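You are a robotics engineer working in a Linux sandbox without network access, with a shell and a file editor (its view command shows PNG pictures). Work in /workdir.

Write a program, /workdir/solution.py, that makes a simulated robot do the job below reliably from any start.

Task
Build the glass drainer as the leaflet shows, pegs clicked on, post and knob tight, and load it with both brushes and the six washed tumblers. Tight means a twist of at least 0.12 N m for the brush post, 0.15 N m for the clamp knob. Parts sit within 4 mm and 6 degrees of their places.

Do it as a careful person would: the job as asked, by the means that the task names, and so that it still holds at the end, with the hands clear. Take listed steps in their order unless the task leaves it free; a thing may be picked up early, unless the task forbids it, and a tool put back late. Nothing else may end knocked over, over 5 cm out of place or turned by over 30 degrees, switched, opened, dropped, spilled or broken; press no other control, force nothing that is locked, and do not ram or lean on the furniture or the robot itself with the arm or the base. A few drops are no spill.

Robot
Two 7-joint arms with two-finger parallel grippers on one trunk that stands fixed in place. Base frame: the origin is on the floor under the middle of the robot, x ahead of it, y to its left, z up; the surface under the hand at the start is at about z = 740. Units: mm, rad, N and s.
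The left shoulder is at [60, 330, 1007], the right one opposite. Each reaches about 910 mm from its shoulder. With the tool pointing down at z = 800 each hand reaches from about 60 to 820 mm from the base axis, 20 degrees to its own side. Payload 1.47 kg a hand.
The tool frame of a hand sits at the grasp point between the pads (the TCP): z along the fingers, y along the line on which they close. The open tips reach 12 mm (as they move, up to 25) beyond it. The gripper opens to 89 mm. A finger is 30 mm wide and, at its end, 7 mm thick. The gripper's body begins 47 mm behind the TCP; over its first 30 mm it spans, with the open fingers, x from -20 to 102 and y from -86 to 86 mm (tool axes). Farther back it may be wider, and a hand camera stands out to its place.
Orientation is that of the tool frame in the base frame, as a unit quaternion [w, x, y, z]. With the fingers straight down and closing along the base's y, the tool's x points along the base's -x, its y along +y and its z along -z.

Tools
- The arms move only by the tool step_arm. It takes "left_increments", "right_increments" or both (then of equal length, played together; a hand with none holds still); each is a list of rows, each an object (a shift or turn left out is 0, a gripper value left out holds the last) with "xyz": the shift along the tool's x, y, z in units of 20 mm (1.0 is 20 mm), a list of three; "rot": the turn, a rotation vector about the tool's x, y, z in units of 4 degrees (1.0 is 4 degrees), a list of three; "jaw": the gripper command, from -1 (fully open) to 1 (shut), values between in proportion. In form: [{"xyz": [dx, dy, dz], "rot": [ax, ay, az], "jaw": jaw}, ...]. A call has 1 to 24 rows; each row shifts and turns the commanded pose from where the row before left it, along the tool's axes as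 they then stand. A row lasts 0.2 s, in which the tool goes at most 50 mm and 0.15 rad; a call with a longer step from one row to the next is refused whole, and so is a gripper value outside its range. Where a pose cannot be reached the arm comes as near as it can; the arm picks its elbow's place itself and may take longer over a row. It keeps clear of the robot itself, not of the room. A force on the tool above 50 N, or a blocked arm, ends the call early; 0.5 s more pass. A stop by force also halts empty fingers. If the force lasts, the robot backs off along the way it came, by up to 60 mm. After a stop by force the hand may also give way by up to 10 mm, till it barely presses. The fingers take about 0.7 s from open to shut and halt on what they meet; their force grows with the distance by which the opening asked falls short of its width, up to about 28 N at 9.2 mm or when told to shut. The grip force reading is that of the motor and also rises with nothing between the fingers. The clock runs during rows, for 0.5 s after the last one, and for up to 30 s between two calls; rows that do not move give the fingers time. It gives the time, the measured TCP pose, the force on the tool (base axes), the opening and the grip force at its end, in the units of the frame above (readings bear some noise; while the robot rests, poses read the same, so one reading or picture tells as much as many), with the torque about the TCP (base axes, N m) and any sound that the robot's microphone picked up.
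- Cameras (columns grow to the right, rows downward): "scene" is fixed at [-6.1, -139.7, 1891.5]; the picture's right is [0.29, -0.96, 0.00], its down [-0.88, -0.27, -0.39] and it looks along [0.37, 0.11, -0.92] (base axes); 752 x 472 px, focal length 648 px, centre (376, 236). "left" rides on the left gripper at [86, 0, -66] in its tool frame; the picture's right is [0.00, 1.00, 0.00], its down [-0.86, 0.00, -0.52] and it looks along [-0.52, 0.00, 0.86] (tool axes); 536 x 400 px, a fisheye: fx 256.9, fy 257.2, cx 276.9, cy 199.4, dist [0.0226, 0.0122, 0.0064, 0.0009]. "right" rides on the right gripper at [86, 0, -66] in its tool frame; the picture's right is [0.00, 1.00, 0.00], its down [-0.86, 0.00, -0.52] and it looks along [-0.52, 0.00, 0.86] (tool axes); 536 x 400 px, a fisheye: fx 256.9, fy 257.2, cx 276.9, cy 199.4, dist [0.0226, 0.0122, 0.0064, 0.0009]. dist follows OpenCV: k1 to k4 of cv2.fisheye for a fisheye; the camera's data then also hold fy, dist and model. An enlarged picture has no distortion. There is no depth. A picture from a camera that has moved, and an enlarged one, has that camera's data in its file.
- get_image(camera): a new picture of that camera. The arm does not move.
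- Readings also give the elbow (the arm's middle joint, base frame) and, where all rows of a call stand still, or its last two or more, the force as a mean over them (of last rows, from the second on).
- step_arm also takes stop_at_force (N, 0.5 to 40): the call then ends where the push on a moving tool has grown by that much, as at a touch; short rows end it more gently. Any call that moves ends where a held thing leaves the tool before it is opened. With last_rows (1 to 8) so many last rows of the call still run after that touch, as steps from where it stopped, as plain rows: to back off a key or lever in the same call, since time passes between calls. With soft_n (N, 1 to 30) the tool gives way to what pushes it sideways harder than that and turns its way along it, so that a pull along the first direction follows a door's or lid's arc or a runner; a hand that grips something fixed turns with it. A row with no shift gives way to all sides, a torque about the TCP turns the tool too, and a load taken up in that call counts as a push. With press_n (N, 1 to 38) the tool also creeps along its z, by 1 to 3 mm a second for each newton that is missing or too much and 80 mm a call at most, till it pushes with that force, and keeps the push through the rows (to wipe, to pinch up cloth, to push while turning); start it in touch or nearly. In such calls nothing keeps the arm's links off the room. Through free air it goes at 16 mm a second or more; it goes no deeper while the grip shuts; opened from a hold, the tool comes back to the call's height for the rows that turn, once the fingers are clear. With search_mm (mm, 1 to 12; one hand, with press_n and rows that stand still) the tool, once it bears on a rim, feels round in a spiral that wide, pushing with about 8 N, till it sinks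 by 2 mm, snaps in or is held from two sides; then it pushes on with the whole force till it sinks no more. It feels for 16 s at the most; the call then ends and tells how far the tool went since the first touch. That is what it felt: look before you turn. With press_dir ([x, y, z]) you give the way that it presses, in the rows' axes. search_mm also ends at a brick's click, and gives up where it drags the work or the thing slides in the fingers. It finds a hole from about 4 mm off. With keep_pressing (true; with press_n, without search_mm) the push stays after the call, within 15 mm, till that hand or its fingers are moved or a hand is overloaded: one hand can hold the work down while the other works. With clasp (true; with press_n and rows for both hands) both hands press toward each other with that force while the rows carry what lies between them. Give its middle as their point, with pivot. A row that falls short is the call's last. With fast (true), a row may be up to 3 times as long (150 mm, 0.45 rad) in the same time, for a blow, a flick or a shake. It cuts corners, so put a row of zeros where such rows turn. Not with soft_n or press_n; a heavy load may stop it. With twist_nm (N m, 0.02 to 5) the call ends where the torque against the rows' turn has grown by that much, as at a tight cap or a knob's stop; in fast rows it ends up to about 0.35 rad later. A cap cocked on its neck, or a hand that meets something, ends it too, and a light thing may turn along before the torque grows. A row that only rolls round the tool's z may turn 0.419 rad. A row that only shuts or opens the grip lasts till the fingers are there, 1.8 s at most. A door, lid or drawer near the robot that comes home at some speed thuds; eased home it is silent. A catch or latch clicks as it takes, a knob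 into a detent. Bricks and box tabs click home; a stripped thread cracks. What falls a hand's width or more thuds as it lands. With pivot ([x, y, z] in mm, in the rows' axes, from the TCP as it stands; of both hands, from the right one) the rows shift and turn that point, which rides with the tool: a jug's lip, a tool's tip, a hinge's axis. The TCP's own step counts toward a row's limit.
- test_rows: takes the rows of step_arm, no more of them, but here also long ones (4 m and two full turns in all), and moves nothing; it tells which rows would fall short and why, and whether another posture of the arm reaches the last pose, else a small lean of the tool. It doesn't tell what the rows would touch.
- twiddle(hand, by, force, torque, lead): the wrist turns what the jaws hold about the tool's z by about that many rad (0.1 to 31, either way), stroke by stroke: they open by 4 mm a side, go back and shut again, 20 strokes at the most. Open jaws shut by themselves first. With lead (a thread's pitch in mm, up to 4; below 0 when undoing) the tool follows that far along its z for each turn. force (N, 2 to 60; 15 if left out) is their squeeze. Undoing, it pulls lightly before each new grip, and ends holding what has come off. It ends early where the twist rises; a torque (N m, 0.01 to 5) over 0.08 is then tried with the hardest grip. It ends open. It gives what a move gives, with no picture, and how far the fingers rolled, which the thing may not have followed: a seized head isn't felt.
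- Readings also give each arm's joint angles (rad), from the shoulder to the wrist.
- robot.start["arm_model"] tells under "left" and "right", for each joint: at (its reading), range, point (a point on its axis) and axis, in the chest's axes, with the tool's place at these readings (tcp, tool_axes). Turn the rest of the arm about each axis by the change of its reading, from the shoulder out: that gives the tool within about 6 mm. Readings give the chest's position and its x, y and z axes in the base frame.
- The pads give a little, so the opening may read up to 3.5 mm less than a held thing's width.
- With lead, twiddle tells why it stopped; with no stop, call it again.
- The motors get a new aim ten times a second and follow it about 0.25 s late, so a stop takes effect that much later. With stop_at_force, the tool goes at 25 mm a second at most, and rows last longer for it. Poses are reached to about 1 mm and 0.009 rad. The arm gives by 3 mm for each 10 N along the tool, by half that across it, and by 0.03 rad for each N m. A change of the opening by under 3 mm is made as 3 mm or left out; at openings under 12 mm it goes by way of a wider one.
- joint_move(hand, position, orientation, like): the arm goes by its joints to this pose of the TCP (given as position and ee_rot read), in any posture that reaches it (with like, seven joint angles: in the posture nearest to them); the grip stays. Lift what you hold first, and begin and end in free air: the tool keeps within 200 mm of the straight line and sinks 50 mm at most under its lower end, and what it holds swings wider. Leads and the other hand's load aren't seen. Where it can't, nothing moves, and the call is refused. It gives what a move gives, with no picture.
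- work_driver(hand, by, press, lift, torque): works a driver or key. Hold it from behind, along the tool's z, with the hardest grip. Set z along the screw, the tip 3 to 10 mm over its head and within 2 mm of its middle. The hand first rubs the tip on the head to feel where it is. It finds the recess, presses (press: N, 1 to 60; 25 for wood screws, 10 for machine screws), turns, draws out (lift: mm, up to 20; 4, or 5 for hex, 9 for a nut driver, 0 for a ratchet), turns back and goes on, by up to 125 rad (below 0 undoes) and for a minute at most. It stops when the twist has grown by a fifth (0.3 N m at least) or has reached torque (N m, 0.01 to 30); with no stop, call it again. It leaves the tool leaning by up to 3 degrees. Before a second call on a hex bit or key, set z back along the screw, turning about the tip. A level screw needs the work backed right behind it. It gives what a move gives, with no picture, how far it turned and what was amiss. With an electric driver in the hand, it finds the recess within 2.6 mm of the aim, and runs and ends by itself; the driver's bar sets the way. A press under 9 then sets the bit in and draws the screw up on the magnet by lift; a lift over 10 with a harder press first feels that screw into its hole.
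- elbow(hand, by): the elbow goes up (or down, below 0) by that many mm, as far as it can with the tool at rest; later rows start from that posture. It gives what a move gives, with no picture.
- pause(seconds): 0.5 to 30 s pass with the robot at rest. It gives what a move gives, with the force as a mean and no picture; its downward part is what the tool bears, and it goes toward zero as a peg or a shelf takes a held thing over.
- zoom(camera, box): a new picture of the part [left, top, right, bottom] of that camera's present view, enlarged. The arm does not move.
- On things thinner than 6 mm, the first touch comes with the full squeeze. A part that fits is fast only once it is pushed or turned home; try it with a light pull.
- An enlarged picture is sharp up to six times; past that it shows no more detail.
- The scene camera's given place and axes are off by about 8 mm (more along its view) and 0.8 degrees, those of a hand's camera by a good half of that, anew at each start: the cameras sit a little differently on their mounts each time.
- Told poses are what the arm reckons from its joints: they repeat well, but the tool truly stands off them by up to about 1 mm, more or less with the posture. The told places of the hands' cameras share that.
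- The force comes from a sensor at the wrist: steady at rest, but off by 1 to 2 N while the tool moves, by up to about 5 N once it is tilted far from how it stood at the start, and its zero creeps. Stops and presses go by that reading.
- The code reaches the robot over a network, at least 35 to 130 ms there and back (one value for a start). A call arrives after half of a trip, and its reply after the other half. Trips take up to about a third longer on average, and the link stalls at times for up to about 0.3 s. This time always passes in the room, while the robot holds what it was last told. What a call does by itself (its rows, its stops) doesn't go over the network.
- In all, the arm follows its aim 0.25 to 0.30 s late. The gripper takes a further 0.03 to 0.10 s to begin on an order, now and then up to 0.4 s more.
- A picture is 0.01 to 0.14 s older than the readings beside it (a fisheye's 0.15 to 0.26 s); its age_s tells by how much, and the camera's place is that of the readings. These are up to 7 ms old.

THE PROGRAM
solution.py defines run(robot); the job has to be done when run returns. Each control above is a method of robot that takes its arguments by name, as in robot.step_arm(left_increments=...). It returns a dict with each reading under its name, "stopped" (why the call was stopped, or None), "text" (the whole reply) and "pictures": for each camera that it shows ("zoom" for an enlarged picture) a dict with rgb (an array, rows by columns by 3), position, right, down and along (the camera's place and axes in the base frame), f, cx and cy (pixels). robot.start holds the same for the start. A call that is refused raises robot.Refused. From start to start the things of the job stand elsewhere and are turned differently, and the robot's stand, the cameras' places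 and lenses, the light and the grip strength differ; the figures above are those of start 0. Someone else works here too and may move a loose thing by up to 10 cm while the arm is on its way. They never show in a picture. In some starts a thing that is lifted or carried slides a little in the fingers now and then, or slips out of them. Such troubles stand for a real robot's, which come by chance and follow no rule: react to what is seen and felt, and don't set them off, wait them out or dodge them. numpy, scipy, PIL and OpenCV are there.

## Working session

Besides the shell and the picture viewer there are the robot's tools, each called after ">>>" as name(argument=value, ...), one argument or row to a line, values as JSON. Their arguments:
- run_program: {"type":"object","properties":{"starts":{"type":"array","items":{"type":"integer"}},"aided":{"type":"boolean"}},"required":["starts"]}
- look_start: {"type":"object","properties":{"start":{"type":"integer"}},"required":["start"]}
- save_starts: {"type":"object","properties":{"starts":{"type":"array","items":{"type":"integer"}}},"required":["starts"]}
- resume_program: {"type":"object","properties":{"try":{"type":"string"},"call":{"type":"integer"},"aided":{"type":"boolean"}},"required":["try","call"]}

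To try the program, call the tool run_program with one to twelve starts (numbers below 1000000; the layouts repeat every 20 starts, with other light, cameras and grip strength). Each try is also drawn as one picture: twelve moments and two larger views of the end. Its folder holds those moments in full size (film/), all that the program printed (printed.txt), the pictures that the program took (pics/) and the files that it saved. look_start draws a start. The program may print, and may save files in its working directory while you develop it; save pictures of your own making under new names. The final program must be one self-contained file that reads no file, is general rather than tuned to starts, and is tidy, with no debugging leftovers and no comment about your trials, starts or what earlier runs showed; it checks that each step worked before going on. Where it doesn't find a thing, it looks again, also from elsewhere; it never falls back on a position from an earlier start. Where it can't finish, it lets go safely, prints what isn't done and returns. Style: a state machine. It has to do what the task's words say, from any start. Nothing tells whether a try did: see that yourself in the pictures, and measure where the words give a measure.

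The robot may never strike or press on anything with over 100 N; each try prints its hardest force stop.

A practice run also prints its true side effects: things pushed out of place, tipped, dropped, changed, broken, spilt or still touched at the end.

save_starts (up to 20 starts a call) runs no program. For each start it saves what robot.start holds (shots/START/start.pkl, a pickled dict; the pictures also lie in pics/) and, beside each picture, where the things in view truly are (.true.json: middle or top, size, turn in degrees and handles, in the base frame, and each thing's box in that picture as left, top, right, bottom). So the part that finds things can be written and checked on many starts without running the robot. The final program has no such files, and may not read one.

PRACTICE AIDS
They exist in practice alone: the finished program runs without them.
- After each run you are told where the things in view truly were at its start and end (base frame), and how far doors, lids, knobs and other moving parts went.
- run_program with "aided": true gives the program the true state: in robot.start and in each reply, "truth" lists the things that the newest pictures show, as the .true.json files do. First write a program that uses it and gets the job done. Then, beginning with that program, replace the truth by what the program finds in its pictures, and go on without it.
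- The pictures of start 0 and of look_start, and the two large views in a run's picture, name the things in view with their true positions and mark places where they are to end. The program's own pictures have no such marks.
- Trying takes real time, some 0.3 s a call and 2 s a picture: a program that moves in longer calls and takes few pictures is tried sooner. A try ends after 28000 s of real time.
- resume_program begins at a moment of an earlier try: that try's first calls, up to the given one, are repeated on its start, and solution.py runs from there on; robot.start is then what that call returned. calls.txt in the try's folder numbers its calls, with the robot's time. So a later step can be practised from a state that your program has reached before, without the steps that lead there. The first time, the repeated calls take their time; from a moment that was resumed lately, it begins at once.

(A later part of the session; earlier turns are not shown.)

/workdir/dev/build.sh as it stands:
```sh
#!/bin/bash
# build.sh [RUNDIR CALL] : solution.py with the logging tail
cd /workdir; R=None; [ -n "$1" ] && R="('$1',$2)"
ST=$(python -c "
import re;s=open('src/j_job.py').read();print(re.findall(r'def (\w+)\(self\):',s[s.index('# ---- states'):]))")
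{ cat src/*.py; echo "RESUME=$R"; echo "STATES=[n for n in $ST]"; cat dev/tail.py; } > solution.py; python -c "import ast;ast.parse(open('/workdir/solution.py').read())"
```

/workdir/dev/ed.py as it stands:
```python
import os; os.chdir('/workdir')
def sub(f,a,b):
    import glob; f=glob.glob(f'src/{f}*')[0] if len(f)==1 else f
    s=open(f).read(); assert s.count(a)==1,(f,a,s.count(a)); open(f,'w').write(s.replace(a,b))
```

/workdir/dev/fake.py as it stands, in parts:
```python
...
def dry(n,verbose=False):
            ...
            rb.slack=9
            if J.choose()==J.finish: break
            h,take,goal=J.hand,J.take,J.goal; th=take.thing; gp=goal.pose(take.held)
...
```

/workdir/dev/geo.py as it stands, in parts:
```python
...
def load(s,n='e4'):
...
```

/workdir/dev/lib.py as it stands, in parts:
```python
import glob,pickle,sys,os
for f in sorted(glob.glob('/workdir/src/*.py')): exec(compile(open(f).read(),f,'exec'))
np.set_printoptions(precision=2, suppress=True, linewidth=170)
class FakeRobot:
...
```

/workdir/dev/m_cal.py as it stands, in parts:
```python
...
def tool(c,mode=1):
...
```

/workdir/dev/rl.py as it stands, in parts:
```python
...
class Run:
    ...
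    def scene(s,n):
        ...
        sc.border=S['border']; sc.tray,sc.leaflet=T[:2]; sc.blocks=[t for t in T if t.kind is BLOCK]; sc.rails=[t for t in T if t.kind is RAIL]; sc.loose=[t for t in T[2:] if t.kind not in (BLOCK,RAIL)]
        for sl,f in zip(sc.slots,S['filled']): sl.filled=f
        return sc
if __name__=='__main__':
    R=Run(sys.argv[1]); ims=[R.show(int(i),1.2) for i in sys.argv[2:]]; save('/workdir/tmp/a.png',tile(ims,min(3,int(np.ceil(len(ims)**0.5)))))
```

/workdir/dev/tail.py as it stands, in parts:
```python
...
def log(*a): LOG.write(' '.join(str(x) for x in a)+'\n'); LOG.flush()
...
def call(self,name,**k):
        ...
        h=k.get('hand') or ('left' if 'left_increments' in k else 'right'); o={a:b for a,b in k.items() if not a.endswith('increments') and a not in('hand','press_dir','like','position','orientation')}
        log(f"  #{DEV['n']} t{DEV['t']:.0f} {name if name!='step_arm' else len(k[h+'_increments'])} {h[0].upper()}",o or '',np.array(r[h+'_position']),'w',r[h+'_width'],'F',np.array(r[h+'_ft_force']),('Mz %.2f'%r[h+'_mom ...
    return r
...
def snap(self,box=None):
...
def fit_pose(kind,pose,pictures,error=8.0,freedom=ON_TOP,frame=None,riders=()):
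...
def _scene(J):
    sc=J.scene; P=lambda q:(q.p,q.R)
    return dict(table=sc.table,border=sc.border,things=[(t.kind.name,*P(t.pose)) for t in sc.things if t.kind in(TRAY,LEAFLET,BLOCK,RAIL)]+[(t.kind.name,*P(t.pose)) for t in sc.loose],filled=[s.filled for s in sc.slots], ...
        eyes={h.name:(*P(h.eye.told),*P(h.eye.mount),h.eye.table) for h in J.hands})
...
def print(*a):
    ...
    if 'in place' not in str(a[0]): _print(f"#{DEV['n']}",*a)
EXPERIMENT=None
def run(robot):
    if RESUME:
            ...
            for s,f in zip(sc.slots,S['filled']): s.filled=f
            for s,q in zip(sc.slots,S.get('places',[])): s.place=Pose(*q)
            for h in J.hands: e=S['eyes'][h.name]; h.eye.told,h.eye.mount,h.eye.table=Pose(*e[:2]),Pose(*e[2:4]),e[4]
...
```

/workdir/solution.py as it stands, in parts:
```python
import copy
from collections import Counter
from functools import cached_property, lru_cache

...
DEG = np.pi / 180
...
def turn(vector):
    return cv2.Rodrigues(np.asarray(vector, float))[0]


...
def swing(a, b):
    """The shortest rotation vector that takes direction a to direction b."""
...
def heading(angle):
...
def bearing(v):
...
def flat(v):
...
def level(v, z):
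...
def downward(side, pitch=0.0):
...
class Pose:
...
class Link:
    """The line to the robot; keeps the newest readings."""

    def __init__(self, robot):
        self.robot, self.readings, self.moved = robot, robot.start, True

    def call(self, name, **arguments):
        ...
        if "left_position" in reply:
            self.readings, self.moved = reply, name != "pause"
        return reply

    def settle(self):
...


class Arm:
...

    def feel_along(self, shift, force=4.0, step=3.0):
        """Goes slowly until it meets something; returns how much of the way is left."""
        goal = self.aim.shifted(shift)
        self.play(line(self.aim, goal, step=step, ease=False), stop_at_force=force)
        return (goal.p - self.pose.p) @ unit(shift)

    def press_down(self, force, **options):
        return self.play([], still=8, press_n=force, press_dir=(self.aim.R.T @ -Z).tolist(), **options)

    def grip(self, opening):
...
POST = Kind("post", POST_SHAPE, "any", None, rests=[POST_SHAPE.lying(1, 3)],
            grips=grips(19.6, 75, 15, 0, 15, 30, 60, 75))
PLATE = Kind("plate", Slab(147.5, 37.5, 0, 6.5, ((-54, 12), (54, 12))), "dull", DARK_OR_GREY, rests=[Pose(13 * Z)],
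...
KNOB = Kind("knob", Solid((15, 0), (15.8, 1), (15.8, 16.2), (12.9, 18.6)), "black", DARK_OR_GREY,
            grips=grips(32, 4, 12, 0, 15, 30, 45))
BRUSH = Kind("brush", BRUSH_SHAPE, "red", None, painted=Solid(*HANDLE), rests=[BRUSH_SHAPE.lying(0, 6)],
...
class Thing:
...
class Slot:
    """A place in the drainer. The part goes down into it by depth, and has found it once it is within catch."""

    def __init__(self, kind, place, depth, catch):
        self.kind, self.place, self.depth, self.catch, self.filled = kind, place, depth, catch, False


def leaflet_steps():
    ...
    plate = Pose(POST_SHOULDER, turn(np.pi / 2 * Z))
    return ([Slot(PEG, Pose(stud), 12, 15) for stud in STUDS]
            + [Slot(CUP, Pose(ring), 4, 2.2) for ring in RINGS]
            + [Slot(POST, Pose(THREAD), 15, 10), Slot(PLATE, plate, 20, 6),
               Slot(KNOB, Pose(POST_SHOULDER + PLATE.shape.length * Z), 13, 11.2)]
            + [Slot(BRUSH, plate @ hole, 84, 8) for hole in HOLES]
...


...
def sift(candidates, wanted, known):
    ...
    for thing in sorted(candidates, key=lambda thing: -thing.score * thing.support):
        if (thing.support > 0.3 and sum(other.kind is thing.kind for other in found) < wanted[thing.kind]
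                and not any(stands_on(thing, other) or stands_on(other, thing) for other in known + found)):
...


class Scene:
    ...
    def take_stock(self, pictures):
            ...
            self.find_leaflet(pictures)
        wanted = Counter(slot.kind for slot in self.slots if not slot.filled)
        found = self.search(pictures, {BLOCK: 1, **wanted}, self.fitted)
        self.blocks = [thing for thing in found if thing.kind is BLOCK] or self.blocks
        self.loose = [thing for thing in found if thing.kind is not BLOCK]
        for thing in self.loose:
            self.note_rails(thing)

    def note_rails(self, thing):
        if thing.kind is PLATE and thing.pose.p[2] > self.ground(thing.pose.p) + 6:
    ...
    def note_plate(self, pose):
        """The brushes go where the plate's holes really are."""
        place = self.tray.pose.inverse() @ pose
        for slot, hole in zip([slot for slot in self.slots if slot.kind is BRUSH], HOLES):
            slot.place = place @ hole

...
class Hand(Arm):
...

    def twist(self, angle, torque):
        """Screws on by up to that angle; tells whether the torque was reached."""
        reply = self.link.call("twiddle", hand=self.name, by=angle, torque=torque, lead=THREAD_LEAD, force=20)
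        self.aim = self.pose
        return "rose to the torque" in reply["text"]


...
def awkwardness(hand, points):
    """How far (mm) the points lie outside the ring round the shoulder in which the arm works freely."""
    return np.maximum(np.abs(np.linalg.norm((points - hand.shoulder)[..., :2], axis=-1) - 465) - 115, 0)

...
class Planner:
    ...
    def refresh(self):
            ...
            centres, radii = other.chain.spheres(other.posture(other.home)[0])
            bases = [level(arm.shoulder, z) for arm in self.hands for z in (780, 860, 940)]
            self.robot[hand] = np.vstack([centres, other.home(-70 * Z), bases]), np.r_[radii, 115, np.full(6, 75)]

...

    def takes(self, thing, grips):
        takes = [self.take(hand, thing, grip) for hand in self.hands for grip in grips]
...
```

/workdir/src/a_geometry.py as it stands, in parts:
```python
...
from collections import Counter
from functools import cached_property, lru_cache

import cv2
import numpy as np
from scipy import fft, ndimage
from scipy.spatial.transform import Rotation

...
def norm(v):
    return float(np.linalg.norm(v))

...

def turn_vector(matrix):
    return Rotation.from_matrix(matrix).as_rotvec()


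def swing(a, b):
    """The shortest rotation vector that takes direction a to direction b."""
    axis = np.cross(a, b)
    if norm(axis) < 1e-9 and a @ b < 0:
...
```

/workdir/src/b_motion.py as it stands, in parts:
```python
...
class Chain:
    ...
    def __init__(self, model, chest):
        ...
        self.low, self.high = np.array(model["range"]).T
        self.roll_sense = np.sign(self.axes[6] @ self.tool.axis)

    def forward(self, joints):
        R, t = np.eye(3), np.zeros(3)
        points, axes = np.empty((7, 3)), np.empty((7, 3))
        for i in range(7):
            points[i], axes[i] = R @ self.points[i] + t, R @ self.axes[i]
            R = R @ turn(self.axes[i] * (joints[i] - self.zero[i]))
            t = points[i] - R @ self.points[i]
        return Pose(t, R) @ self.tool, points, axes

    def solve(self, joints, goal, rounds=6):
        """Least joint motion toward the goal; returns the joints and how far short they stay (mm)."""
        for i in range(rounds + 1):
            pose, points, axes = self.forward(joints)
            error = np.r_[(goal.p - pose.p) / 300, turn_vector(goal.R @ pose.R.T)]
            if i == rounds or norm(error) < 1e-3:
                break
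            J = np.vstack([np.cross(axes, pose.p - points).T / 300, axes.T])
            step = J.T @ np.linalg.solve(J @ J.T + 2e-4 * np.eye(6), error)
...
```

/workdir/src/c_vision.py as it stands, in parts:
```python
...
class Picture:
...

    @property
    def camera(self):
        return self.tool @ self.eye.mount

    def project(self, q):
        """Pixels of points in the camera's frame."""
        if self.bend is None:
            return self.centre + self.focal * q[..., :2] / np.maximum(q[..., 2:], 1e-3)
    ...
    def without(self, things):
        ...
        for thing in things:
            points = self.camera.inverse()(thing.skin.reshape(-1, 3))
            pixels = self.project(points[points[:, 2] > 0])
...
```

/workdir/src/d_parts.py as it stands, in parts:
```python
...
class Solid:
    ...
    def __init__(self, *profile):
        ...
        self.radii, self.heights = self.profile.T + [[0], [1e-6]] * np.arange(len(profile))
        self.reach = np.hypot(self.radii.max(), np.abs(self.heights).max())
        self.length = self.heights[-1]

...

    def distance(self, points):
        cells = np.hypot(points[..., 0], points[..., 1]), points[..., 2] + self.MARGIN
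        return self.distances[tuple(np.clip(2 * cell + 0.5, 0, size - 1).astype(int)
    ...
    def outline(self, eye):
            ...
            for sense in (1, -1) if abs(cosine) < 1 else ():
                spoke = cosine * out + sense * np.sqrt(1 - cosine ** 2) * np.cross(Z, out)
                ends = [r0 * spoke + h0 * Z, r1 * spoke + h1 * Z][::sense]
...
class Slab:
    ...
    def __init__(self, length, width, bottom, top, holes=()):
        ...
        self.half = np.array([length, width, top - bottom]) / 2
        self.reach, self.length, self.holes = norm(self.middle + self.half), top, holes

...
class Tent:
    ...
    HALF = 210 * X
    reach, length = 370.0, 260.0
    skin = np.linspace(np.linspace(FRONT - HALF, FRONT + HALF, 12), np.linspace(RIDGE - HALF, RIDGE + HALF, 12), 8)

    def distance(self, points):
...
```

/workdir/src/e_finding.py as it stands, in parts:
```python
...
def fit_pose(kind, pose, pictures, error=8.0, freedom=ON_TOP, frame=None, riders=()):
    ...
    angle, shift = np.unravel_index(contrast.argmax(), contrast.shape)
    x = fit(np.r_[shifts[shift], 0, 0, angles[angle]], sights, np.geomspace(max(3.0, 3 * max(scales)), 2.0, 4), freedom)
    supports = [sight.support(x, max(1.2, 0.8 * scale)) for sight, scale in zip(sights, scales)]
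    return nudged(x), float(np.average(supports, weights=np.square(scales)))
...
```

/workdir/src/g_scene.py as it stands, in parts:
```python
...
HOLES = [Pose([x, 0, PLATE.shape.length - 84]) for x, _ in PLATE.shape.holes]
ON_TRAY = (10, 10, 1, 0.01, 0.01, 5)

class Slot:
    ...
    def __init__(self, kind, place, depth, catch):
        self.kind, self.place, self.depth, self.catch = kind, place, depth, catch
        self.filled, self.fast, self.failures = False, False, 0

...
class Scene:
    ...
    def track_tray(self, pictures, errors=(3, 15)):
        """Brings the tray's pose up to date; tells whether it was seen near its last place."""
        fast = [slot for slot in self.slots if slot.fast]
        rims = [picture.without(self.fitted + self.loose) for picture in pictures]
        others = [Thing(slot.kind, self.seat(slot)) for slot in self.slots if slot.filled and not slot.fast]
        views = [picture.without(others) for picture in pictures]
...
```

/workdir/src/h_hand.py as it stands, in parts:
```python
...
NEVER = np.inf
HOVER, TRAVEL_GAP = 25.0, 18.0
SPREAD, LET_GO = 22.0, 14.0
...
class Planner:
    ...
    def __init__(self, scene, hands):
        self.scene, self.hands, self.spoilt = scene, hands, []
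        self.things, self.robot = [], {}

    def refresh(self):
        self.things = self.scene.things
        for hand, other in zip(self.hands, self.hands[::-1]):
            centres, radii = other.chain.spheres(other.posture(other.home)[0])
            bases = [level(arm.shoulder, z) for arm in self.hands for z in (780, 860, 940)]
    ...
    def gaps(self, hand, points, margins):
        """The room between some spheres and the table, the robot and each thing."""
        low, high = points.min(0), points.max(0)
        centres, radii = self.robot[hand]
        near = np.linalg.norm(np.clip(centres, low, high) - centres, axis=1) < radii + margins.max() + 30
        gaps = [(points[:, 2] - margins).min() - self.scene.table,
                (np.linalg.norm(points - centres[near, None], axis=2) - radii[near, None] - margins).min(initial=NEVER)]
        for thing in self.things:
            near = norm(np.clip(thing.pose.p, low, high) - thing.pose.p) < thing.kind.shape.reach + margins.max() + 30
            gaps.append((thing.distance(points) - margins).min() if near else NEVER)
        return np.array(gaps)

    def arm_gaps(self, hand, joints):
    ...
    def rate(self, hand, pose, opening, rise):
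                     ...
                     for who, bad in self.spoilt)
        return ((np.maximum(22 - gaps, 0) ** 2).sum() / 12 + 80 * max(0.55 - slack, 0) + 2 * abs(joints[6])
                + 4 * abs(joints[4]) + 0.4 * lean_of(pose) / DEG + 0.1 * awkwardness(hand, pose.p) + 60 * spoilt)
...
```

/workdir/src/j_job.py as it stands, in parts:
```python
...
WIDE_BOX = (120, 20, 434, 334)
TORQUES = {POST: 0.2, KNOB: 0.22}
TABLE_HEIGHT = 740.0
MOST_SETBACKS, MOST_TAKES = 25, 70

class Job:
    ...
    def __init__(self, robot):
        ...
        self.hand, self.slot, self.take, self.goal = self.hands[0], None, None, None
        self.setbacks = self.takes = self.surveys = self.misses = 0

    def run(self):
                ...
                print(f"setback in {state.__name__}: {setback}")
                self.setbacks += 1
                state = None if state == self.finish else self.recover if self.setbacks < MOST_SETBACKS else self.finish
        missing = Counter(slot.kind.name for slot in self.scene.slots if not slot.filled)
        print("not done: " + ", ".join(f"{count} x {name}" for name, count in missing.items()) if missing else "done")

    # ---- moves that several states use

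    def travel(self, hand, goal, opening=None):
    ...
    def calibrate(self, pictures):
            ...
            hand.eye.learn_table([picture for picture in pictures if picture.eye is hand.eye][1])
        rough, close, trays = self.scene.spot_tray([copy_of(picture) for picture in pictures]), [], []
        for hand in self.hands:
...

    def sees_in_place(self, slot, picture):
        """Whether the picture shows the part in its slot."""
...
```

```bash
cd /workdir/dev; cat > t.py <<'EOF'
from fake import *
import cProfile,pstats
cProfile.run('dry(1)','/workdir/tmp/prof'); pstats.Stats('/workdir/tmp/prof').sort_stats('cumtime').print_stats(32)
EOF
python t.py | cut -c1-170 | sed 's/\/workdir\/src\///; s/\/usr.*packages\///'
```

```text
1 t199 rows1770 pegR85^ pegR pegR78^ pegR pegR85^ pegR pegR78^ pegR pegR78^ pegR pegL-105_ pegL85^ pegL cupR cupL15 posR plaR knoL bruR bruR-15 greL greL greL cleL cleL c
Fri Dec 25 14:09:57 2026    /workdir/tmp/prof

         53941120 function calls (53900691 primitive calls) in 199.291 seconds

   Ordered by: cumulative time
   List reduced from 317 to 32 due to restriction <32>

   ncalls  tottime  percall  cumtime  percall filename:lineno(function)
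        1    0.000    0.000  199.291  199.291 {built-in method builtins.exec}
        1    0.002    0.002  199.291  199.291 <string>:1(<module>)
        1    0.003    0.003  199.289  199.289 /workdir/dev/fake.py:23(dry)
       27    0.001    0.000  167.958    6.221 j_job.py:119(choose)
       26    0.001    0.000  165.293    6.357 h_hand.py:269(plan)
    48096    0.933    0.000  155.485    0.003 h_hand.py:158(rate)
    52810   10.167    0.000  120.563    0.002 h_hand.py:142(gaps)
       13    0.001    0.000   97.712    7.516 h_hand.py:259(staged)
       40    0.888    0.022   95.667    2.392 h_hand.py:222(onto_table)
74129/33700    0.112    0.000   74.822    0.002 {built-in method builtins.min}
   240782    5.543    0.000   74.262    0.000 e_finding.py:21(distance)
     4218    0.009    0.000   73.630    0.017 h_hand.py:95(cheapest)
    14100    2.692    0.000   55.932    0.004 b_motion.py:32(solve)
       41    0.004    0.000   51.333    1.252 h_hand.py:249(direct)
      111    0.008    0.000   44.028    0.397 h_hand.py:200(into_slot)
     2555    0.018    0.000   43.922    0.017 h_hand.py:203(<genexpr>)
  2530606   40.784    0.000   40.784    0.000 {method 'reduce' of 'numpy.ufunc' objects}
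    99754   11.835    0.000   40.121    0.000 d_parts.py:97(box_distance)
    23911    0.796    0.000   38.918    0.002 d_parts.py:108(distance)
    55842   10.527    0.000   31.976    0.001 b_motion.py:23(forward)
     1545    0.039    0.000   31.488    0.020 h_hand.py:189(take)
       84    0.002    0.000   31.255    0.372 j_job.py:38(travel)
     4177    0.015    0.000   29.648    0.007 h_hand.py:192(<genexpr>)
     4843    0.151    0.000   27.785    0.006 b_motion.py:135(posture)
  1503746    1.260    0.000   27.410    0.000 {method 'max' of 'numpy.ndarray' objects}
       84    0.012    0.000   26.714    0.318 h_hand.py:314(path)
   529858    1.124    0.000   26.055    0.000 a_geometry.py:25(turn)
      184    0.082    0.000   25.839    0.140 h_hand.py:330(tour)
      174    0.004    0.000   25.349    0.146 h_hand.py:196(takes)
   529858   24.581    0.000   24.581    0.000 {Rodrigues}
     4492    0.065    0.000   23.899    0.005 b_motion.py:48(follow)
```

```bash
cd /workdir/dev; python - <<'EOF'
from ed import sub
sub('a','''def turn_vector(matrix):
    return Rotation.from_matrix(matrix).as_rotvec()
''','''def turn_vector(matrix):
    return cv2.Rodrigues(matrix)[0][:, 0]


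def cross(a, b):
    return a[..., [1, 2, 0]] * b[..., [2, 0, 1]] - a[..., [2, 0, 1]] * b[..., [1, 2, 0]]
''')
sub('b','''        self.roll_sense = np.sign(self.axes[6] @ self.tool.axis)

    def forward(self, joints):
        R, t = np.eye(3), np.zeros(3)
        points, axes = np.empty((7, 3)), np.empty((7, 3))
        for i in range(7):
            points[i], axes[i] = R @ self.points[i] + t, R @ self.axes[i]
            R = R @ turn(self.axes[i] * (joints[i] - self.zero[i]))
            t = points[i] - R @ self.points[i]
        return Pose(t, R) @ self.tool, points, axes
''','''        self.roll_sense = np.sign(self.axes[6] @ self.tool.axis)
        self.twists = np.zeros((7, 4, 4))
        self.twists[:, :3, :3] = cross(np.eye(3), self.axes[:, None])
        self.twists[:, :3, 3] = cross(self.points, self.axes)

    def forward(self, joints):
        """The tool's pose, and a point and the direction of each joint's axis."""
        angles = (joints - self.zero)[:, None, None]
        steps = np.eye(4) + np.sin(angles) * self.twists + (1 - np.cos(angles)) * (self.twists @ self.twists)
        frames = np.array(list(accumulate(steps, np.matmul)))
        R, t = frames[:, :3, :3], frames[:, :3, 3]
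        return Pose(t[6], R[6]) @ self.tool, np.einsum("nij,nj->ni", R, self.points) + t, np.einsum("nij,nj->ni", R, self.axes)
''')
sub('b',"error = np.r_[(goal.p - pose.p) / 300, turn_vector(goal.R @ pose.R.T)]","error = np.concatenate([(goal.p - pose.p) / 300, turn_vector(goal.R @ pose.R.T)])")
sub('b',"J = np.vstack([np.cross(axes, pose.p - points).T / 300, axes.T])","J = np.vstack([cross(axes, pose.p - points).T / 300, axes.T])")
sub('a',"from functools import cached_property, lru_cache\n","from functools import cached_property, lru_cache\nfrom itertools import accumulate\n")
sub('a',"    return float(np.linalg.norm(v))","    return float(np.sqrt(np.vdot(v, v)))")
sub('h','''        self.things = self.scene.things
''','''        self.things = self.scene.things
        self.bounds = np.array([thing.bounds for thing in self.things]).reshape(-1, 2, 3)
''')
sub('h','''        low, high = points.min(0), points.max(0)
        centres, radii = self.robot[hand]
        near = np.linalg.norm(np.clip(centres, low, high) - centres, axis=1) < radii + margins.max() + 30
        gaps = [(points[:, 2] - margins).min() - self.scene.table,
                (np.linalg.norm(points - centres[near, None], axis=2) - radii[near, None] - margins).min(initial=NEVER)]
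        for thing in self.things:
            near = norm(np.clip(thing.pose.p, low, high) - thing.pose.p) < thing.kind.shape.reach + margins.max() + 30
            gaps.append((thing.distance(points) - margins).min() if near else NEVER)
        return np.array(gaps)
''','''        lows, highs = (np.ascontiguousarray(points.T) + sign * (margins + ROOMY) for sign in (-1, 1))
        low, high = lows.min(1), highs.max(1)
        centres, radii = self.robot[hand]
        near = np.linalg.norm(np.clip(centres, low, high) - centres, axis=1) < radii
        gaps = np.full(2 + len(self.things), ROOMY)
        gaps[-1] = low[2] + ROOMY - self.scene.table
        gaps[-2] = (cdist(centres[near], points) - radii[near, None] - margins).min(initial=ROOMY)
        for i in np.flatnonzero(np.all((self.bounds[:, 0] < high) & (self.bounds[:, 1] > low), axis=1)):
            near = np.all((self.bounds[i, 0, :, None] < highs) & (self.bounds[i, 1, :, None] > lows), axis=0)
            if near.any():
                gaps[i] = (self.things[i].distance(points[near]) - margins[near]).min()
        return gaps
''')
sub('h',"HOVER, TRAVEL_GAP = 25.0, 18.0","HOVER, TRAVEL_GAP, ROOMY = 25.0, 18.0, 22.0")
sub('h',"np.maximum(22 - gaps, 0)","np.maximum(ROOMY - gaps, 0)")
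sub('h',"        self.things, self.robot = [], {}","        self.things, self.bounds, self.robot = [], None, {}")
sub('a',"from scipy.spatial.transform","from scipy.spatial.distance import cdist\nfrom scipy.spatial.transform")
sub('e','''    def distance(self, points):
        return self.kind.shape.distance(''','''    @property
    def bounds(self):
        skin = self.skin.reshape(-1, 3)
        return skin.min(0) - 2, skin.max(0) + 6

    def distance(self, points):
        return self.kind.shape.distance(''')
sub('e',"np.geomspace(max(3.0, 3 * max(scales)), 2.0, 4), freedom)","np.geomspace(max(3.0, 3 * max(scales)), 2.0, 4),\n            freedom, np.zeros(6))")
sub('g',"ON_TRAY = (10, 10, 1, 0.01, 0.01, 5)","ON_TRAY = (1.5, 1.5, 0.5, 0.01, 0.01, 0.4)")
sub('d','''    reach, length = 370.0, 260.0
    skin = np.linspace(np.linspace(FRONT - HALF, FRONT + HALF, 12), np.linspace(RIDGE - HALF, RIDGE + HALF, 12), 8)
''','''    length = RIDGE[2]
    skin = np.linspace(np.linspace([FRONT, BACK] - HALF, [FRONT, BACK] + HALF, 12),
                       np.linspace([RIDGE] - HALF, [RIDGE] + HALF, 12), 8).reshape(-1, 3)
''')
sub('d',"        self.reach = np.hypot(self.radii.max(), np.abs(self.heights).max())\n","")
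sub('d',"self.reach, self.length, self.holes = norm(self.middle + self.half), top, holes","self.length, self.holes = top, holes")
sub('e',"skin = self.skin.reshape(-1, 3)\n        return skin.min(0) - 2, skin.max(0) + 6","return self.skin.min(0) - 2, self.skin.max(0) + 6")
sub('c',"thing.skin.reshape(-1, 3)","thing.skin")
EOF
sed -i 's/np\.cross(/cross(/g' ../src/*.py; grep -n "\.reach" ../src/*.py; cat > t6.py <<'EOF'
from lib import *
import time
r=np.random.default_rng(0); e=0
for a in (1e-9,1e-7,1e-5,1e-3,1,3.1,3.14159,np.pi):
    v=unit(r.normal(size=3))*a; print(a,norm(turn(turn_vector(turn(v)))-turn(v)))
l=Link(FakeRobot(0)); A=Arm(l,'left'); print(A.chain.forward(A.joints)[0].p,A.pose.p); q=A.joints+0.3
def fw(s,joints):
    R,t=np.eye(3),np.zeros(3); P=[]
    for i in range(7):
        p=R@s.points[i]+t; P.append(p); R=R@turn(s.axes[i]*(joints[i]-s.zero[i])); t=p-R@s.points[i]
    return (Pose(t,R)@s.tool).p,np.array(P)
print(A.chain.forward(q)[0].p,fw(A.chain,q)[0],abs(fw(A.chain,q)[1]-A.chain.forward(q)[1]).max())
EOF
python t6.py; python t.py | cut -c1-170 | sed 's/\/workdir\/src\///; s/\/usr.*packages\///' | head -36
```

```text
1e-09 1.414213562373095e-09
1e-07 1.4142135623730944e-07
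1e-05 1.4142135623672025e-05
0.001 1.1075148014409166e-14
1 2.044325800678625e-16
3.1 5.886014660497637e-15
3.14159 1.0457042877778181e-10
3.141592653589793 1.6184142622847344e-16
[ 432.27  165.8  1018.02] [ 432.1  165.7 1018.1]
[117.44 137.73 862.17] [117.44 137.73 862.17] 1.1261920462857233e-07
1 t65 rows1770 pegR85^ pegR pegR78^ pegR pegR85^ pegR pegR78^ pegR pegR78^ pegR pegL-105_ pegL85^ pegL cupR cupL15 posR plaR knoL bruR bruR-15 greL greL greL cleL cleL cl
Fri Dec 25 14:12:04 2026    /workdir/tmp/prof

         13691986 function calls (13651557 primitive calls) in 65.004 seconds

   Ordered by: cumulative time
   List reduced from 338 to 32 due to restriction <32>

   ncalls  tottime  percall  cumtime  percall filename:lineno(function)
        1    0.000    0.000   65.004   65.004 {built-in method builtins.exec}
        1    0.001    0.001   65.004   65.004 <string>:1(<module>)
        1    0.003    0.003   65.003   65.003 /workdir/dev/fake.py:23(dry)
       27    0.001    0.000   56.371    2.088 j_job.py:119(choose)
       26    0.001    0.000   55.692    2.142 h_hand.py:273(plan)
    48096    0.897    0.000   43.429    0.001 h_hand.py:162(rate)
       13    0.001    0.000   36.830    2.833 h_hand.py:263(staged)
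       40    1.000    0.025   35.829    0.896 h_hand.py:226(onto_table)
    52810    7.492    0.000   26.218    0.000 h_hand.py:143(gaps)
74129/33700    0.107    0.000   21.121    0.001 {built-in method builtins.min}
     4218    0.009    0.000   19.910    0.005 h_hand.py:95(cheapest)
    14100    2.503    0.000   17.763    0.001 b_motion.py:34(solve)
       41    0.003    0.000   13.810    0.337 h_hand.py:253(direct)
   190235   11.934    0.000   11.934    0.000 {Rodrigues}
      111    0.009    0.000   11.764    0.106 h_hand.py:204(into_slot)
     2555    0.016    0.000   11.651    0.005 h_hand.py:207(<genexpr>)
     1545    0.042    0.000   10.161    0.007 h_hand.py:193(take)
    89176    1.057    0.000    9.253    0.000 e_finding.py:25(distance)
     4843    0.122    0.000    9.135    0.002 b_motion.py:137(posture)
       84    0.002    0.000    8.310    0.099 j_job.py:38(travel)
     4177    0.013    0.000    8.195    0.002 h_hand.py:196(<genexpr>)
      174    0.004    0.000    7.945    0.046 h_hand.py:200(takes)
     4492    0.051    0.000    7.683    0.002 b_motion.py:50(follow)
   138964    0.288    0.000    7.076    0.000 a_geometry.py:27(turn)
       84    0.012    0.000    6.641    0.079 h_hand.py:318(path)
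      184    0.068    0.000    6.165    0.034 h_hand.py:334(tour)
    55842    3.717    0.000    6.164    0.000 b_motion.py:26(forward)
```

```bash
cd /workdir/dev; python - <<'EOF'
from ed import sub
sub('a','''    return cv2.Rodrigues(np.asarray(vector, float))[0]
''','''    x, y, z = map(float, vector)
    angle = max(math.hypot(x, y, z), 1e-9)
    a, b, c = math.sin(angle) / angle, (1 - math.cos(angle)) / angle ** 2, math.cos(angle)
    return np.array([[c + b * x * x, b * x * y - a * z, b * x * z + a * y],
                     [b * x * y + a * z, c + b * y * y, b * y * z - a * x],
                     [b * x * z - a * y, b * y * z + a * x, c + b * z * z]])
''')
sub('a','import copy\n','import copy\nimport math\n')
sub('b','''        self.robot, self.readings, self.moved = robot, robot.start, True
''','''        self.robot, self.readings, self.moved, self.snaps = robot, robot.start, True, 0
''')
sub('b','''            self.readings, self.moved = reply, name != "pause"
''','''            self.readings, self.moved = reply, name != "pause"
        self.snaps += "snap" in reply["text"]
''')
sub('b','"""The line to the robot; keeps the newest readings."""','"""The line to the robot; keeps the newest readings and counts the snaps that were heard."""')
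sub('b','''    def feel_along(self, shift, force=4.0, step=3.0):
        """Goes slowly until it meets something; returns how much of the way is left."""
        goal = self.aim.shifted(shift)
        self.play(line(self.aim, goal, step=step, ease=False), stop_at_force=force)
        return (goal.p - self.pose.p) @ unit(shift)

    def press_down(self, force, **options):
        return self.play([], still=8, press_n=force, press_dir=(self.aim.R.T @ -Z).tolist(), **options)
''','''    def feel_down(self, drop, force=4.0, step=4.0):
        """Sinks slowly until it meets something; returns how much of the way is left."""
        goal = self.aim.shifted(-drop * Z)
        self.play(line(self.aim, goal, step=step, ease=False), stop_at_force=force)
        return self.pose.p[2] - goal.p[2]

    def press_down(self, force, rows):
        self.play([], still=rows, press_n=force, press_dir=(self.aim.R.T @ -Z).tolist())
''')
sub('h','''    def twist(self, angle, torque):
        """Screws on by up to that angle; tells whether the torque was reached."""
        reply = self.link.call("twiddle", hand=self.name, by=angle, torque=torque, lead=THREAD_LEAD, force=20)
        self.aim = self.pose
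        return "rose to the torque" in reply["text"]
''','''    def spin(self, angle):
        """Runs a part along its thread by that angle, or till it gets stiff; returns how far."""
        limit = {"torque": 0.06} if angle > 0 else {}
        reply = self.link.call("twiddle", hand=self.name, by=angle, lead=np.sign(angle) * THREAD_LEAD, force=20, **limit)
        self.aim = self.pose
        return float(reply["fingers rolled"])

    def wrench(self, torque):
        """Grips and turns on in small steps; returns the twist that was reached, which may fall short of the torque."""
        self.link.settle()
        zero, twist, turned = self.reading("moment")[2], 0.0, 0.0
        self.grip(0)
        while twist < torque and turned < 50:
            step = 3.0 if twist < 0.115 else 1.3
            self.play([self.aim @ Pose(R=turn(step * DEG * Z))], still=2)
            twist, turned = self.reading("moment")[2] - zero, turned + step
        return twist
''')
sub('h',"np.r_[radii, 115, np.full(6, 75)]","np.r_[radii + 15, 125, np.full(3, 100), np.full(3, 100)]")
sub('h',"""            bases = [level(arm.shoulder, z) for arm in self.hands for z in (780, 860, 940)]
            self.robot[hand] = np.vstack([centres, other.home(-70 * Z), bases]), np.r_[radii + 15, 125, np.full(3, 100), np.full(3, 100)]""",
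"""            bases = [level(arm.shoulder, z) for arm in (hand, other) for z in (780, 860, 940)]
            self.robot[hand] = (np.vstack([centres, other.home(-70 * Z), bases]),
                                np.r_[radii + 20, 130, np.full(3, 75), np.full(3, 100)])""")
sub('h','''    """How far (mm) the points lie outside the ring round the shoulder in which the arm works freely."""
    return np.maximum(np.abs(np.linalg.norm((points - hand.shoulder)[..., :2], axis=-1) - 465) - 115, 0)''',
'''    """How far (mm) the points lie outside the ring round the shoulder in which the arm works freely, or across the body."""
    ring = np.abs(np.linalg.norm((points - hand.shoulder)[..., :2], axis=-1) - 465) - 115
    return np.maximum(ring, 0) + 0.7 * np.maximum(-hand.side * points[..., 1], 0)''')
sub('d',"grips=grips(19.6, 75, 15, 0, 15, 30, 60, 75))","grips=grips(19.6, 75, 15, 0, 15, 30, 60, 75), tilt=8)")
sub('d',"grips=grips(32, 4, 12, 0, 15, 30, 45))","grips=grips(32, 4, 12, 0, 15, 30, 45), tilt=8)")
sub('g',"self.filled, self.fast, self.failures = False, False, 0","self.filled = self.fast = self.doubted = False")
sub('g','''    """A place in the drainer. The part goes down into it by depth, and has found it once it is within catch."""''',
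'''    """A place in the drainer. The part goes down into it by depth, and has found it once it is within catch.

    A filled slot is fast if its part is clicked on or clamped, and doubted if its part was not seen there.
    """''')
sub('g','''[Slot(PEG, Pose(stud), 12, 15) for stud in STUDS]
            + [Slot(CUP, Pose(ring), 4, 2.2) for ring in RINGS]''','''[Slot(PEG, Pose(stud), 13, 11) for stud in STUDS]
            + [Slot(CUP, Pose(ring), 4, 2.4) for ring in RINGS]''')
sub('g',"PLATE.shape.length * Z), 13, 11.2)]","PLATE.shape.length * Z), 13, 10.2)]")
sub('g','''        wanted = Counter(slot.kind for slot in self.slots if not slot.filled)
        found = self.search(pictures, {BLOCK: 1, **wanted}, self.fitted)
''','''        doubted = [slot for slot in self.slots if slot.doubted]
        for slot in doubted:
            slot.filled = False
        found = self.search(pictures, {BLOCK: 1, **self.wanted}, self.fitted)
''')
sub('g','''        for thing in self.loose:
            self.note_rails(thing)

''','''        for slot in doubted:
            seated = [thing for thing in self.loose if thing.kind is slot.kind and norm(thing.pose.p - self.seat(slot).p) < 4]
            self.loose = [thing for thing in self.loose if thing not in seated]
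            slot.filled = bool(seated) or sum(thing.kind is slot.kind for thing in self.loose) < self.wanted[slot.kind]
            slot.doubted = slot.filled and not seated
        for thing in self.loose:
            self.note_rails(thing)

''')
sub('g','''    @property
    def things(self):''','''    @property
    def wanted(self):
        return Counter(slot.kind for slot in self.slots if not slot.filled)

    def slots_for(self, *kinds):
        return [slot for slot in self.slots if slot.kind in kinds]

    @property
    def things(self):''')
sub('g','''        """The brushes go where the plate's holes really are."""
        place = self.tray.pose.inverse() @ pose
        for slot, hole in zip([slot for slot in self.slots if slot.kind is BRUSH], HOLES):
            slot.place = place @ hole''','''        """The plate is clamped in this pose; the brushes go where its holes really are."""
        plate, *brushes = self.slots_for(PLATE, BRUSH)
        plate.place, plate.fast = self.tray.pose.inverse() @ pose, True
        for slot, hole in zip(brushes, HOLES):
            slot.place = plate.place @ hole''')
sub('g',"        if (thing.support > 0.3 and sum(","        if (thing.support > 0.3 and thing.score * thing.support > 0.16 and sum(")
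sub('g',"        fast = [slot for slot in self.slots if slot.fast]\n","        fast = [slot for slot in self.slots_for(PEG, PLATE) if slot.fast]\n")
sub('g',"if slot.filled and not slot.fast]","if slot.filled and slot not in fast]")

s=open('src/j_job.py').read()
s=s.replace("TORQUES = {POST: 0.2, KNOB: 0.22}","TORQUES = {POST: 0.25, KNOB: 0.22}").replace("MOST_SETBACKS, MOST_TAKES = 25, 70","MOST_SETBACKS, MOST_TAKES = 9, 70")
s=s.replace("self.scene.spot_tray([copy_of(picture) for picture in pictures])","self.scene.spot_tray(pictures)")
s=s.replace('''        self.setbacks = self.takes = self.surveys = self.misses = 0
''','''        self.setbacks = self.takes = self.surveys = self.misses = self.inspections = 0
''')
a=s.index("                self.setbacks += 1"); b=s.index("    # ---- moves that several")
s=s[:a]+'''                self.setbacks += 1
                state = None if state == self.finish else self.recover if self.setbacks < 2 * MOST_SETBACKS else self.finish
        missing = [f"{count} x {kind.name}" for kind, count in self.scene.wanted.items()]
        missing += [f"{slot.kind.name} (not seen in its place)" for slot in self.scene.slots if slot.doubted]
        print("not done: " + ", ".join(missing) if missing else "done")

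'''+s[b:]
a=s.index("    def sees_in_place")
s=s[:a]+'''    def sight_of(self, slot, picture, error=4):
        """Where the picture shows the slot's part, how far that is from its place (mm) and how clearly."""
        seat = self.scene.seat(slot)
        pose, support = fit_pose(slot.kind, seat, [picture], error)
        ends = np.outer([-1, 1], 54 * X * (slot.kind is PLATE))
        return pose, np.linalg.norm(pose(ends) - seat(ends), axis=1).max(), support

    def sees_in_place(self, slot, picture):
        _, offset, support = self.sight_of(slot, picture)
        return support > 0.35 and offset < 3

    def drainer_views(self, target, distance=300):
        return (picture for picture in self.views(self.hand, target, distance) if self.scene.track_tray([picture]))

    def let_go(self, opening, thing):
        hand = self.hand
        hand.grip(opening)
        hand.load = None
        hand.move(hand.aim.shifted(rise_over(thing, hand.aim) * Z), step=25)

    # ---- states

    def survey(self):
        pictures = self.look_round()
        if self.scene.tray:
            self.scene.refind_tray(pictures)
        else:
            pictures += self.calibrate(pictures)
        self.scene.take_stock(pictures)
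        if len(self.scene.loose) < self.scene.wanted.total() and self.misses < 1:
            self.misses += 1
            return self.survey
        self.misses = 0
        return self.choose

    def choose(self):
        """Takes up the leaflet's next step, and plans how to get a part there."""
        self.slot = next((slot for slot in self.scene.slots if not slot.filled), None)
        self.takes += 1
        if self.takes > MOST_TAKES or self.setbacks >= MOST_SETBACKS:
            return self.finish
        if not self.slot:
            return self.inspect
        self.take, self.goal = self.planner.plan(self.slot)
        if self.take.hand is not self.hand or abs(self.hand.joints[2]) > 0.7:
            self.park(self.hand)
        self.hand = self.take.hand
        return self.approach

    def approach(self):
        """Hovers over the part and looks whether it is still there."""
        hand, take, thing = self.hand, self.take, self.take.thing
        self.travel(hand, take.pose.shifted(rise_over(thing, take.pose) * Z), take.opening)
        pose, support = fit_pose(thing.kind, thing.pose, [hand.snap()], 10)
        if support < 0.45:
            return self.relocate
        shift, thing.pose = norm(pose.p - thing.pose.p), pose
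        self.scene.note_rails(thing)
        return self.choose if shift > 3 and not self.planner.allows(take) else self.pick

    def pick(self):
        hand, take, thing = self.hand, self.take, self.take.thing
        rise = rise_over(thing, take.pose)
        hand.move(take.pose.shifted((rise - HOVER / 2) * Z))
        touched = hand.feel_down(rise - HOVER / 2, step=5) > 2.5
        if touched or abs(hand.grip(0) - take.grip.width) > 3.5:
            print(f"missed the {thing.kind.name}")
            self.planner.spoilt.append((hand, take.pose))
            hand.grip(take.opening)
            hand.move(hand.aim.shifted(rise * Z))
            return self.relocate
        self.scene.loose.remove(thing)
        hand.load, hand.load_width = Thing(thing.kind, hand.pose.inverse() @ thing.pose), hand.opening
        return self.carry

    def relocate(self):
        """Looks for a part that is not where it was, in the neighbourhood first."""
        scene, thing = self.scene, self.take.thing
        print(f"looking for the {thing.kind.name} again")
        scene.loose = [other for other in scene.loose if other is not thing]
        for picture in islice(self.views(self.hand, thing.middle, 300), 2):
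            found = scene.search([picture], {thing.kind: 1}, scene.loose + scene.fitted + scene.blocks,
                                 thing.pose.p - 160, thing.pose.p + 160, 3)
            if found and found[0].support > 0.45:
                scene.loose += found
                return self.choose
        return self.survey

    def carry(self):
        """Brings the load over its goal and measures there how it lies in the fingers."""
        hand, goal = self.hand, self.goal
        self.travel(hand, goal.pose(hand.load.pose).shifted(goal.approach * Z))
        before = hand.load.pose
        hand.look_at_load()
        if not hand.holds:
            raise Setback(f"the {hand.load.kind.name} has slipped out")
        if norm(swing(before.axis, hand.load.pose.axis)) > 5 * DEG or norm(hand.load.pose.p - before.p) > 6:
            print(f"the {hand.load.kind.name} has slid in the fingers")
            self.goal = self.planner.new_goal(hand, self.slot, bool(goal.slot))
            return self.carry
        return self.insert if goal.slot else self.set_down

    def set_down(self):
        hand, kind = self.hand, self.hand.load.kind
        hand.move(self.goal.pose(hand.load.pose).shifted(10 * Z))
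        if hand.feel_down(12, force=3, step=3) > 9 or not hand.holds:
            raise Setback(f"the {kind.name} did not reach the table")
        thing = self.scene.settled(kind, hand.pose @ hand.load.pose)
        self.let_go(hand.load_width + SPREAD, thing)
        self.scene.loose.append(thing)
        return self.choose

    def insert(self):
        """Lines the load up with its slot as the camera sees it now, and lowers it in; feels round about if it bears."""
        hand, slot, scene = self.hand, self.slot, self.scene
        picture, before = hand.snap().without([hand.carried]), scene.seat(slot)
        if not scene.track_tray([picture]):
            raise Setback("the tray is not where it was")
        self.goal.part = scene.seat(slot) @ before.inverse() @ self.goal.part
        seated, self.link.snaps = self.goal.pose(hand.load.pose), 0
        ring = [(1.6 + self.setbacks % 2) * heading(angle) for angle in np.array([0, 180, 60, 240, 120, 300]) * DEG]
        for offset, height in [(0 * Z, slot.depth + 14)] + [(spot, slot.depth + 4) for spot in ring]:
            hand.move(seated.shifted(offset + height * Z), step=15)
            hand.feel_down(height + 4)
            hand.press_down(5, 4)
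            gap = hand.pose.p[2] - seated.p[2]
            if hand.holds and gap < slot.catch:
                return self.click if slot.kind is PEG else self.tighten if slot.kind in TORQUES else self.release
            if not hand.holds or gap > slot.depth + 3:
                break
            hand.move(hand.aim.shifted(4 * Z))
        raise Setback(f"the {slot.kind.name} did not go in")

    def click(self):
        hand = self.hand
        hand.press_down(30, 8)
        if not self.link.snaps and not (hand.look_at_load() and hand.carried.pose.p[2] < self.goal.part.p[2] + 2.5):
            raise Setback("the peg did not click")
        self.slot.fast = True
        return self.release

    def tighten(self):
        """Runs the part down its thread with the tool on its axis, and then turns it tight against the measured twist."""
        hand, kind = self.hand, self.slot.kind
        seat = (hand.pose @ hand.load.pose).p
        upright = Pose(seat, downward(bearing(hand.aim.R[:, 0]))).shifted(kind.grips[0].pose.p)
        if norm(flat(upright.p - hand.aim.p)) > 1.2 or upright.p[2] > hand.aim.p[2] + 2 or lean_of(hand.aim) > 1.5 * DEG:
            hand.grip(hand.load_width + 8)
            hand.move(upright, step=10)
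        rolled = 0.0
        for _ in range(3):
            stretch = hand.spin(31)
            rolled += stretch
            if stretch < 27 and rolled < 10:
                break
            twist = hand.wrench(TORQUES[kind]) if stretch < 27 else 0
            if twist >= TORQUES[kind]:
                print(f"{kind.name} tightened to {twist:.2f} N m")
                self.slot.fast = True
                return self.release
        hand.spin(-min(rolled + 4, 31))
        hand.grip(0)
        raise Setback(f"the {kind.name} does not run down its thread")

    def release(self):
        hand, slot = self.hand, self.slot
        self.let_go(hand.load_width + LET_GO, Thing(slot.kind, self.scene.seat(slot)))
        slot.filled = True
        if not slot.fast:
            return self.check
        self.setbacks = 0
        return self.gauge_plate if slot.kind is KNOB else self.choose

    def check(self):
        """Looks whether the part sits in its place; one that is seen beside it is taken again."""
        slot, astray = self.slot, []
        for picture in self.drainer_views(self.scene.seat(slot).p):
            if self.sees_in_place(slot, picture):
                self.setbacks = 0
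                return self.choose
            pose, offset, support = self.sight_of(slot, picture, 12)
            astray += [pose] if support > 0.6 and offset > 3 else []
            if len(astray) > 1 and norm(astray[-1].p - astray[-2].p) < 3:
                print(f"the {slot.kind.name} sits beside its place")
                slot.filled, self.setbacks = False, self.setbacks + 1
                self.scene.loose.append(Thing(slot.kind, pose))
                return self.choose
        slot.doubted = True
        raise Setback(f"the {slot.kind.name} is not seen in its place")

    def gauge_plate(self):
        """Measures how the knob has left the plate."""
        plate, = self.scene.slots_for(PLATE)
        for picture in self.drainer_views(self.scene.seat(plate).p):
            pose, offset, support = self.sight_of(plate, picture, 10)
            if support > 0.55:
                print(f"the plate's holes are {offset:.1f} mm off their places")
                self.scene.note_plate(pose)
                break
        return self.choose

    def inspect(self):
        """A last look at what is only loaded; whatever is not seen is looked for on the table."""
        unseen = self.scene.slots_for(BRUSH, GREEN, CLEAR)
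        for picture in self.drainer_views(self.scene.tray.pose.p, 380):
            unseen = [slot for slot in unseen if not self.sees_in_place(slot, picture)]
            if not unseen:
                break
        for slot in self.scene.slots_for(BRUSH, GREEN, CLEAR):
            slot.doubted = slot in unseen
        self.inspections += 1
        return self.survey if unseen and self.inspections < 2 else self.finish

    def recover(self):
        """With a load still in hand, tries again or sets it down; else has another look at everything."""
        hand = self.hand
        hand.aim = hand.pose
        if hand.holds and self.setbacks < MOST_SETBACKS + 3:
            hand.move(hand.aim.shifted(HOVER * Z), step=15)
            self.goal = self.planner.new_goal(hand, self.slot, self.setbacks % 3 > 0 and self.setbacks < MOST_SETBACKS)
            return self.carry
        self.put_away()
        return self.survey if self.setbacks < MOST_SETBACKS else self.finish

    def finish(self):
        self.put_away()
        for hand in self.hands:
            self.park(hand)


def run(robot):
    Job(robot).run()
'''
s=s.replace('''    # ---- states
''','''    def put_away(self):
        """Lowers what is still held until it bears, and opens the fingers."""
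        hand = self.hand
        if hand.holds:
            hand.feel_down(hand.carried.skin[:, 2].min() - self.scene.table + 3)
        if hand.load:
            hand.grip(hand.load_width + LET_GO)
            hand.load = None

    # ---- states
''')
open('src/j_job.py','w').write(s)
sub('a','from itertools import accumulate','from itertools import accumulate, islice')
sub('h','''    def takes(self, thing, grips):''','''    def allows(self, take):
        self.refresh()
        return self.rate(take.hand, take.pose, take.opening, rise_over(take.thing, take.pose)) < NEVER

    def takes(self, thing, grips):''')
sub('dev/tail.py',"filled=[s.filled for s in sc.slots],","filled=[s.filled for s in sc.slots],fast=[s.fast for s in sc.slots],")
sub('dev/tail.py',"            for s,q in zip(sc.slots,S.get('places'","            for s,f in zip(sc.slots,S.get('fast',[s.filled and s.kind in(PEG,POST,KNOB) for s in sc.slots])): s.fast=f\n            for s,q in zip(sc.slots,S.get('places'")
sub('dev/tail.py',"EXPERIMENT=None\n","""EXPERIMENT=None; MOST_SETBACKS=4
_press=Arm.press_down
def press_down(self,force,rows):
    z=self.pose.p[2]; _press(self,force,rows); J=DEV['job']; s=J.goal.pose(self.load.pose).p
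    log(f'    gap {J.slot.kind.name} {force}N before {z-s[2]:.1f} after {self.pose.p[2]-s[2]:.1f} off',(self.pose.p-s)[:2])
Arm.press_down=press_down
""")
sub('dev/tail.py',"('Mz %.2f'%r[h+'_moment'][2]) if name=='twiddle' else ''","('Mz %.2f'%r[h+'_moment'][2]) if DEV['state']=='tighten' else ''")
sub('dev/fake.py',"if J.choose()==J.finish: break","if J.choose()!=J.approach: break")
sub('dev/rl.py',"        for sl,f in zip(sc.slots,S['filled']): sl.filled=f\n","        for sl,f in zip(sc.slots,S['filled']): sl.filled=f\n        for sl,f in zip(sc.slots,S.get('fast',[])): sl.fast=f\n        for sl,q in zip(sc.slots,S.get('places',[])): sl.place=Pose(*q)\n")
EOF
cd ..; cat > dev/xk.py <<'EOF'
def EXPERIMENT(J):
    sc=J.scene; h=J.hands[1]; J.hand=h
    sc.loose=[t for t in sc.loose if t.kind is not KNOB]; J.slot,=sc.slots_for(KNOB)
    print(h.spin(31)); print(h.wrench(0.22)); J.slot.fast=True; h.load_width=32
    return J.release
EOF
bash dev/build.sh 019_start41 433; cat dev/xk.py >> solution.py; (bash dev/all20.sh fake.py > tmp/fake20.txt 2>&1 &)
```

```text
(no output)
```

>>> resume_program(
  try="019_start41",
  call=433,
)

```text
start 41: the program ran to its end; ended at 1589 s after 187 calls; force stops 0; side effects: none; picture: runs/023_start41/film.png
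truly, at the start (base frame, mm): 
truly, at the end (base frame, mm): drainer base middle [506.0, -68.0, 751.0], turned -93.0 degrees; washed tumbler middle [547.0, -109.0, 793.0], turned -23.0 degrees; washed tumbler middle [555.0, 56.0, 793.0], turned -78.0 degrees; washed tumbler middle [552.0, -27.0, 793.0], turned -127.0 degrees; washed tumbler middle [460.0, -104.0, 793.0], turned -132.0 degrees; washed tumbler middle [464.0, -20.0, 793.0], turned -40.0 degrees; washed tumbler middle [469.0, 60.0, 793.0], turned -29.0 degrees; brush arm middle [501.0, -192.0, 861.0], turned -101.0 degrees; drip cup middle [447.0, -189.0, 763.0], turned -122.0 degrees; glass brush middle [449.0, -182.0, 842.0], turned -133.0 degrees; drip cup middle [554.0, -194.0, 763.0], turned -77.0 degrees; glass brush middle [555.0, -202.0, 842.0], turned -176.0 degrees; draining peg middle [461.0, -105.0, 781.0], turned 96.0 degrees; brush post middle [500.0, -193.0, 814.0], turned -63.0 degrees; clamp knob middle [500.0, -193.0, 875.0], turned -165.0 degrees; parts block middle [408.0, -346.0, 760.0], turned -90.0 degrees
#434 3.578
#449 0.24
#454 the plate's holes are 7.8 mm off their places
#591 looking for the clear tumbler again
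#620 done
calls 620 sim 1589 real 754
```

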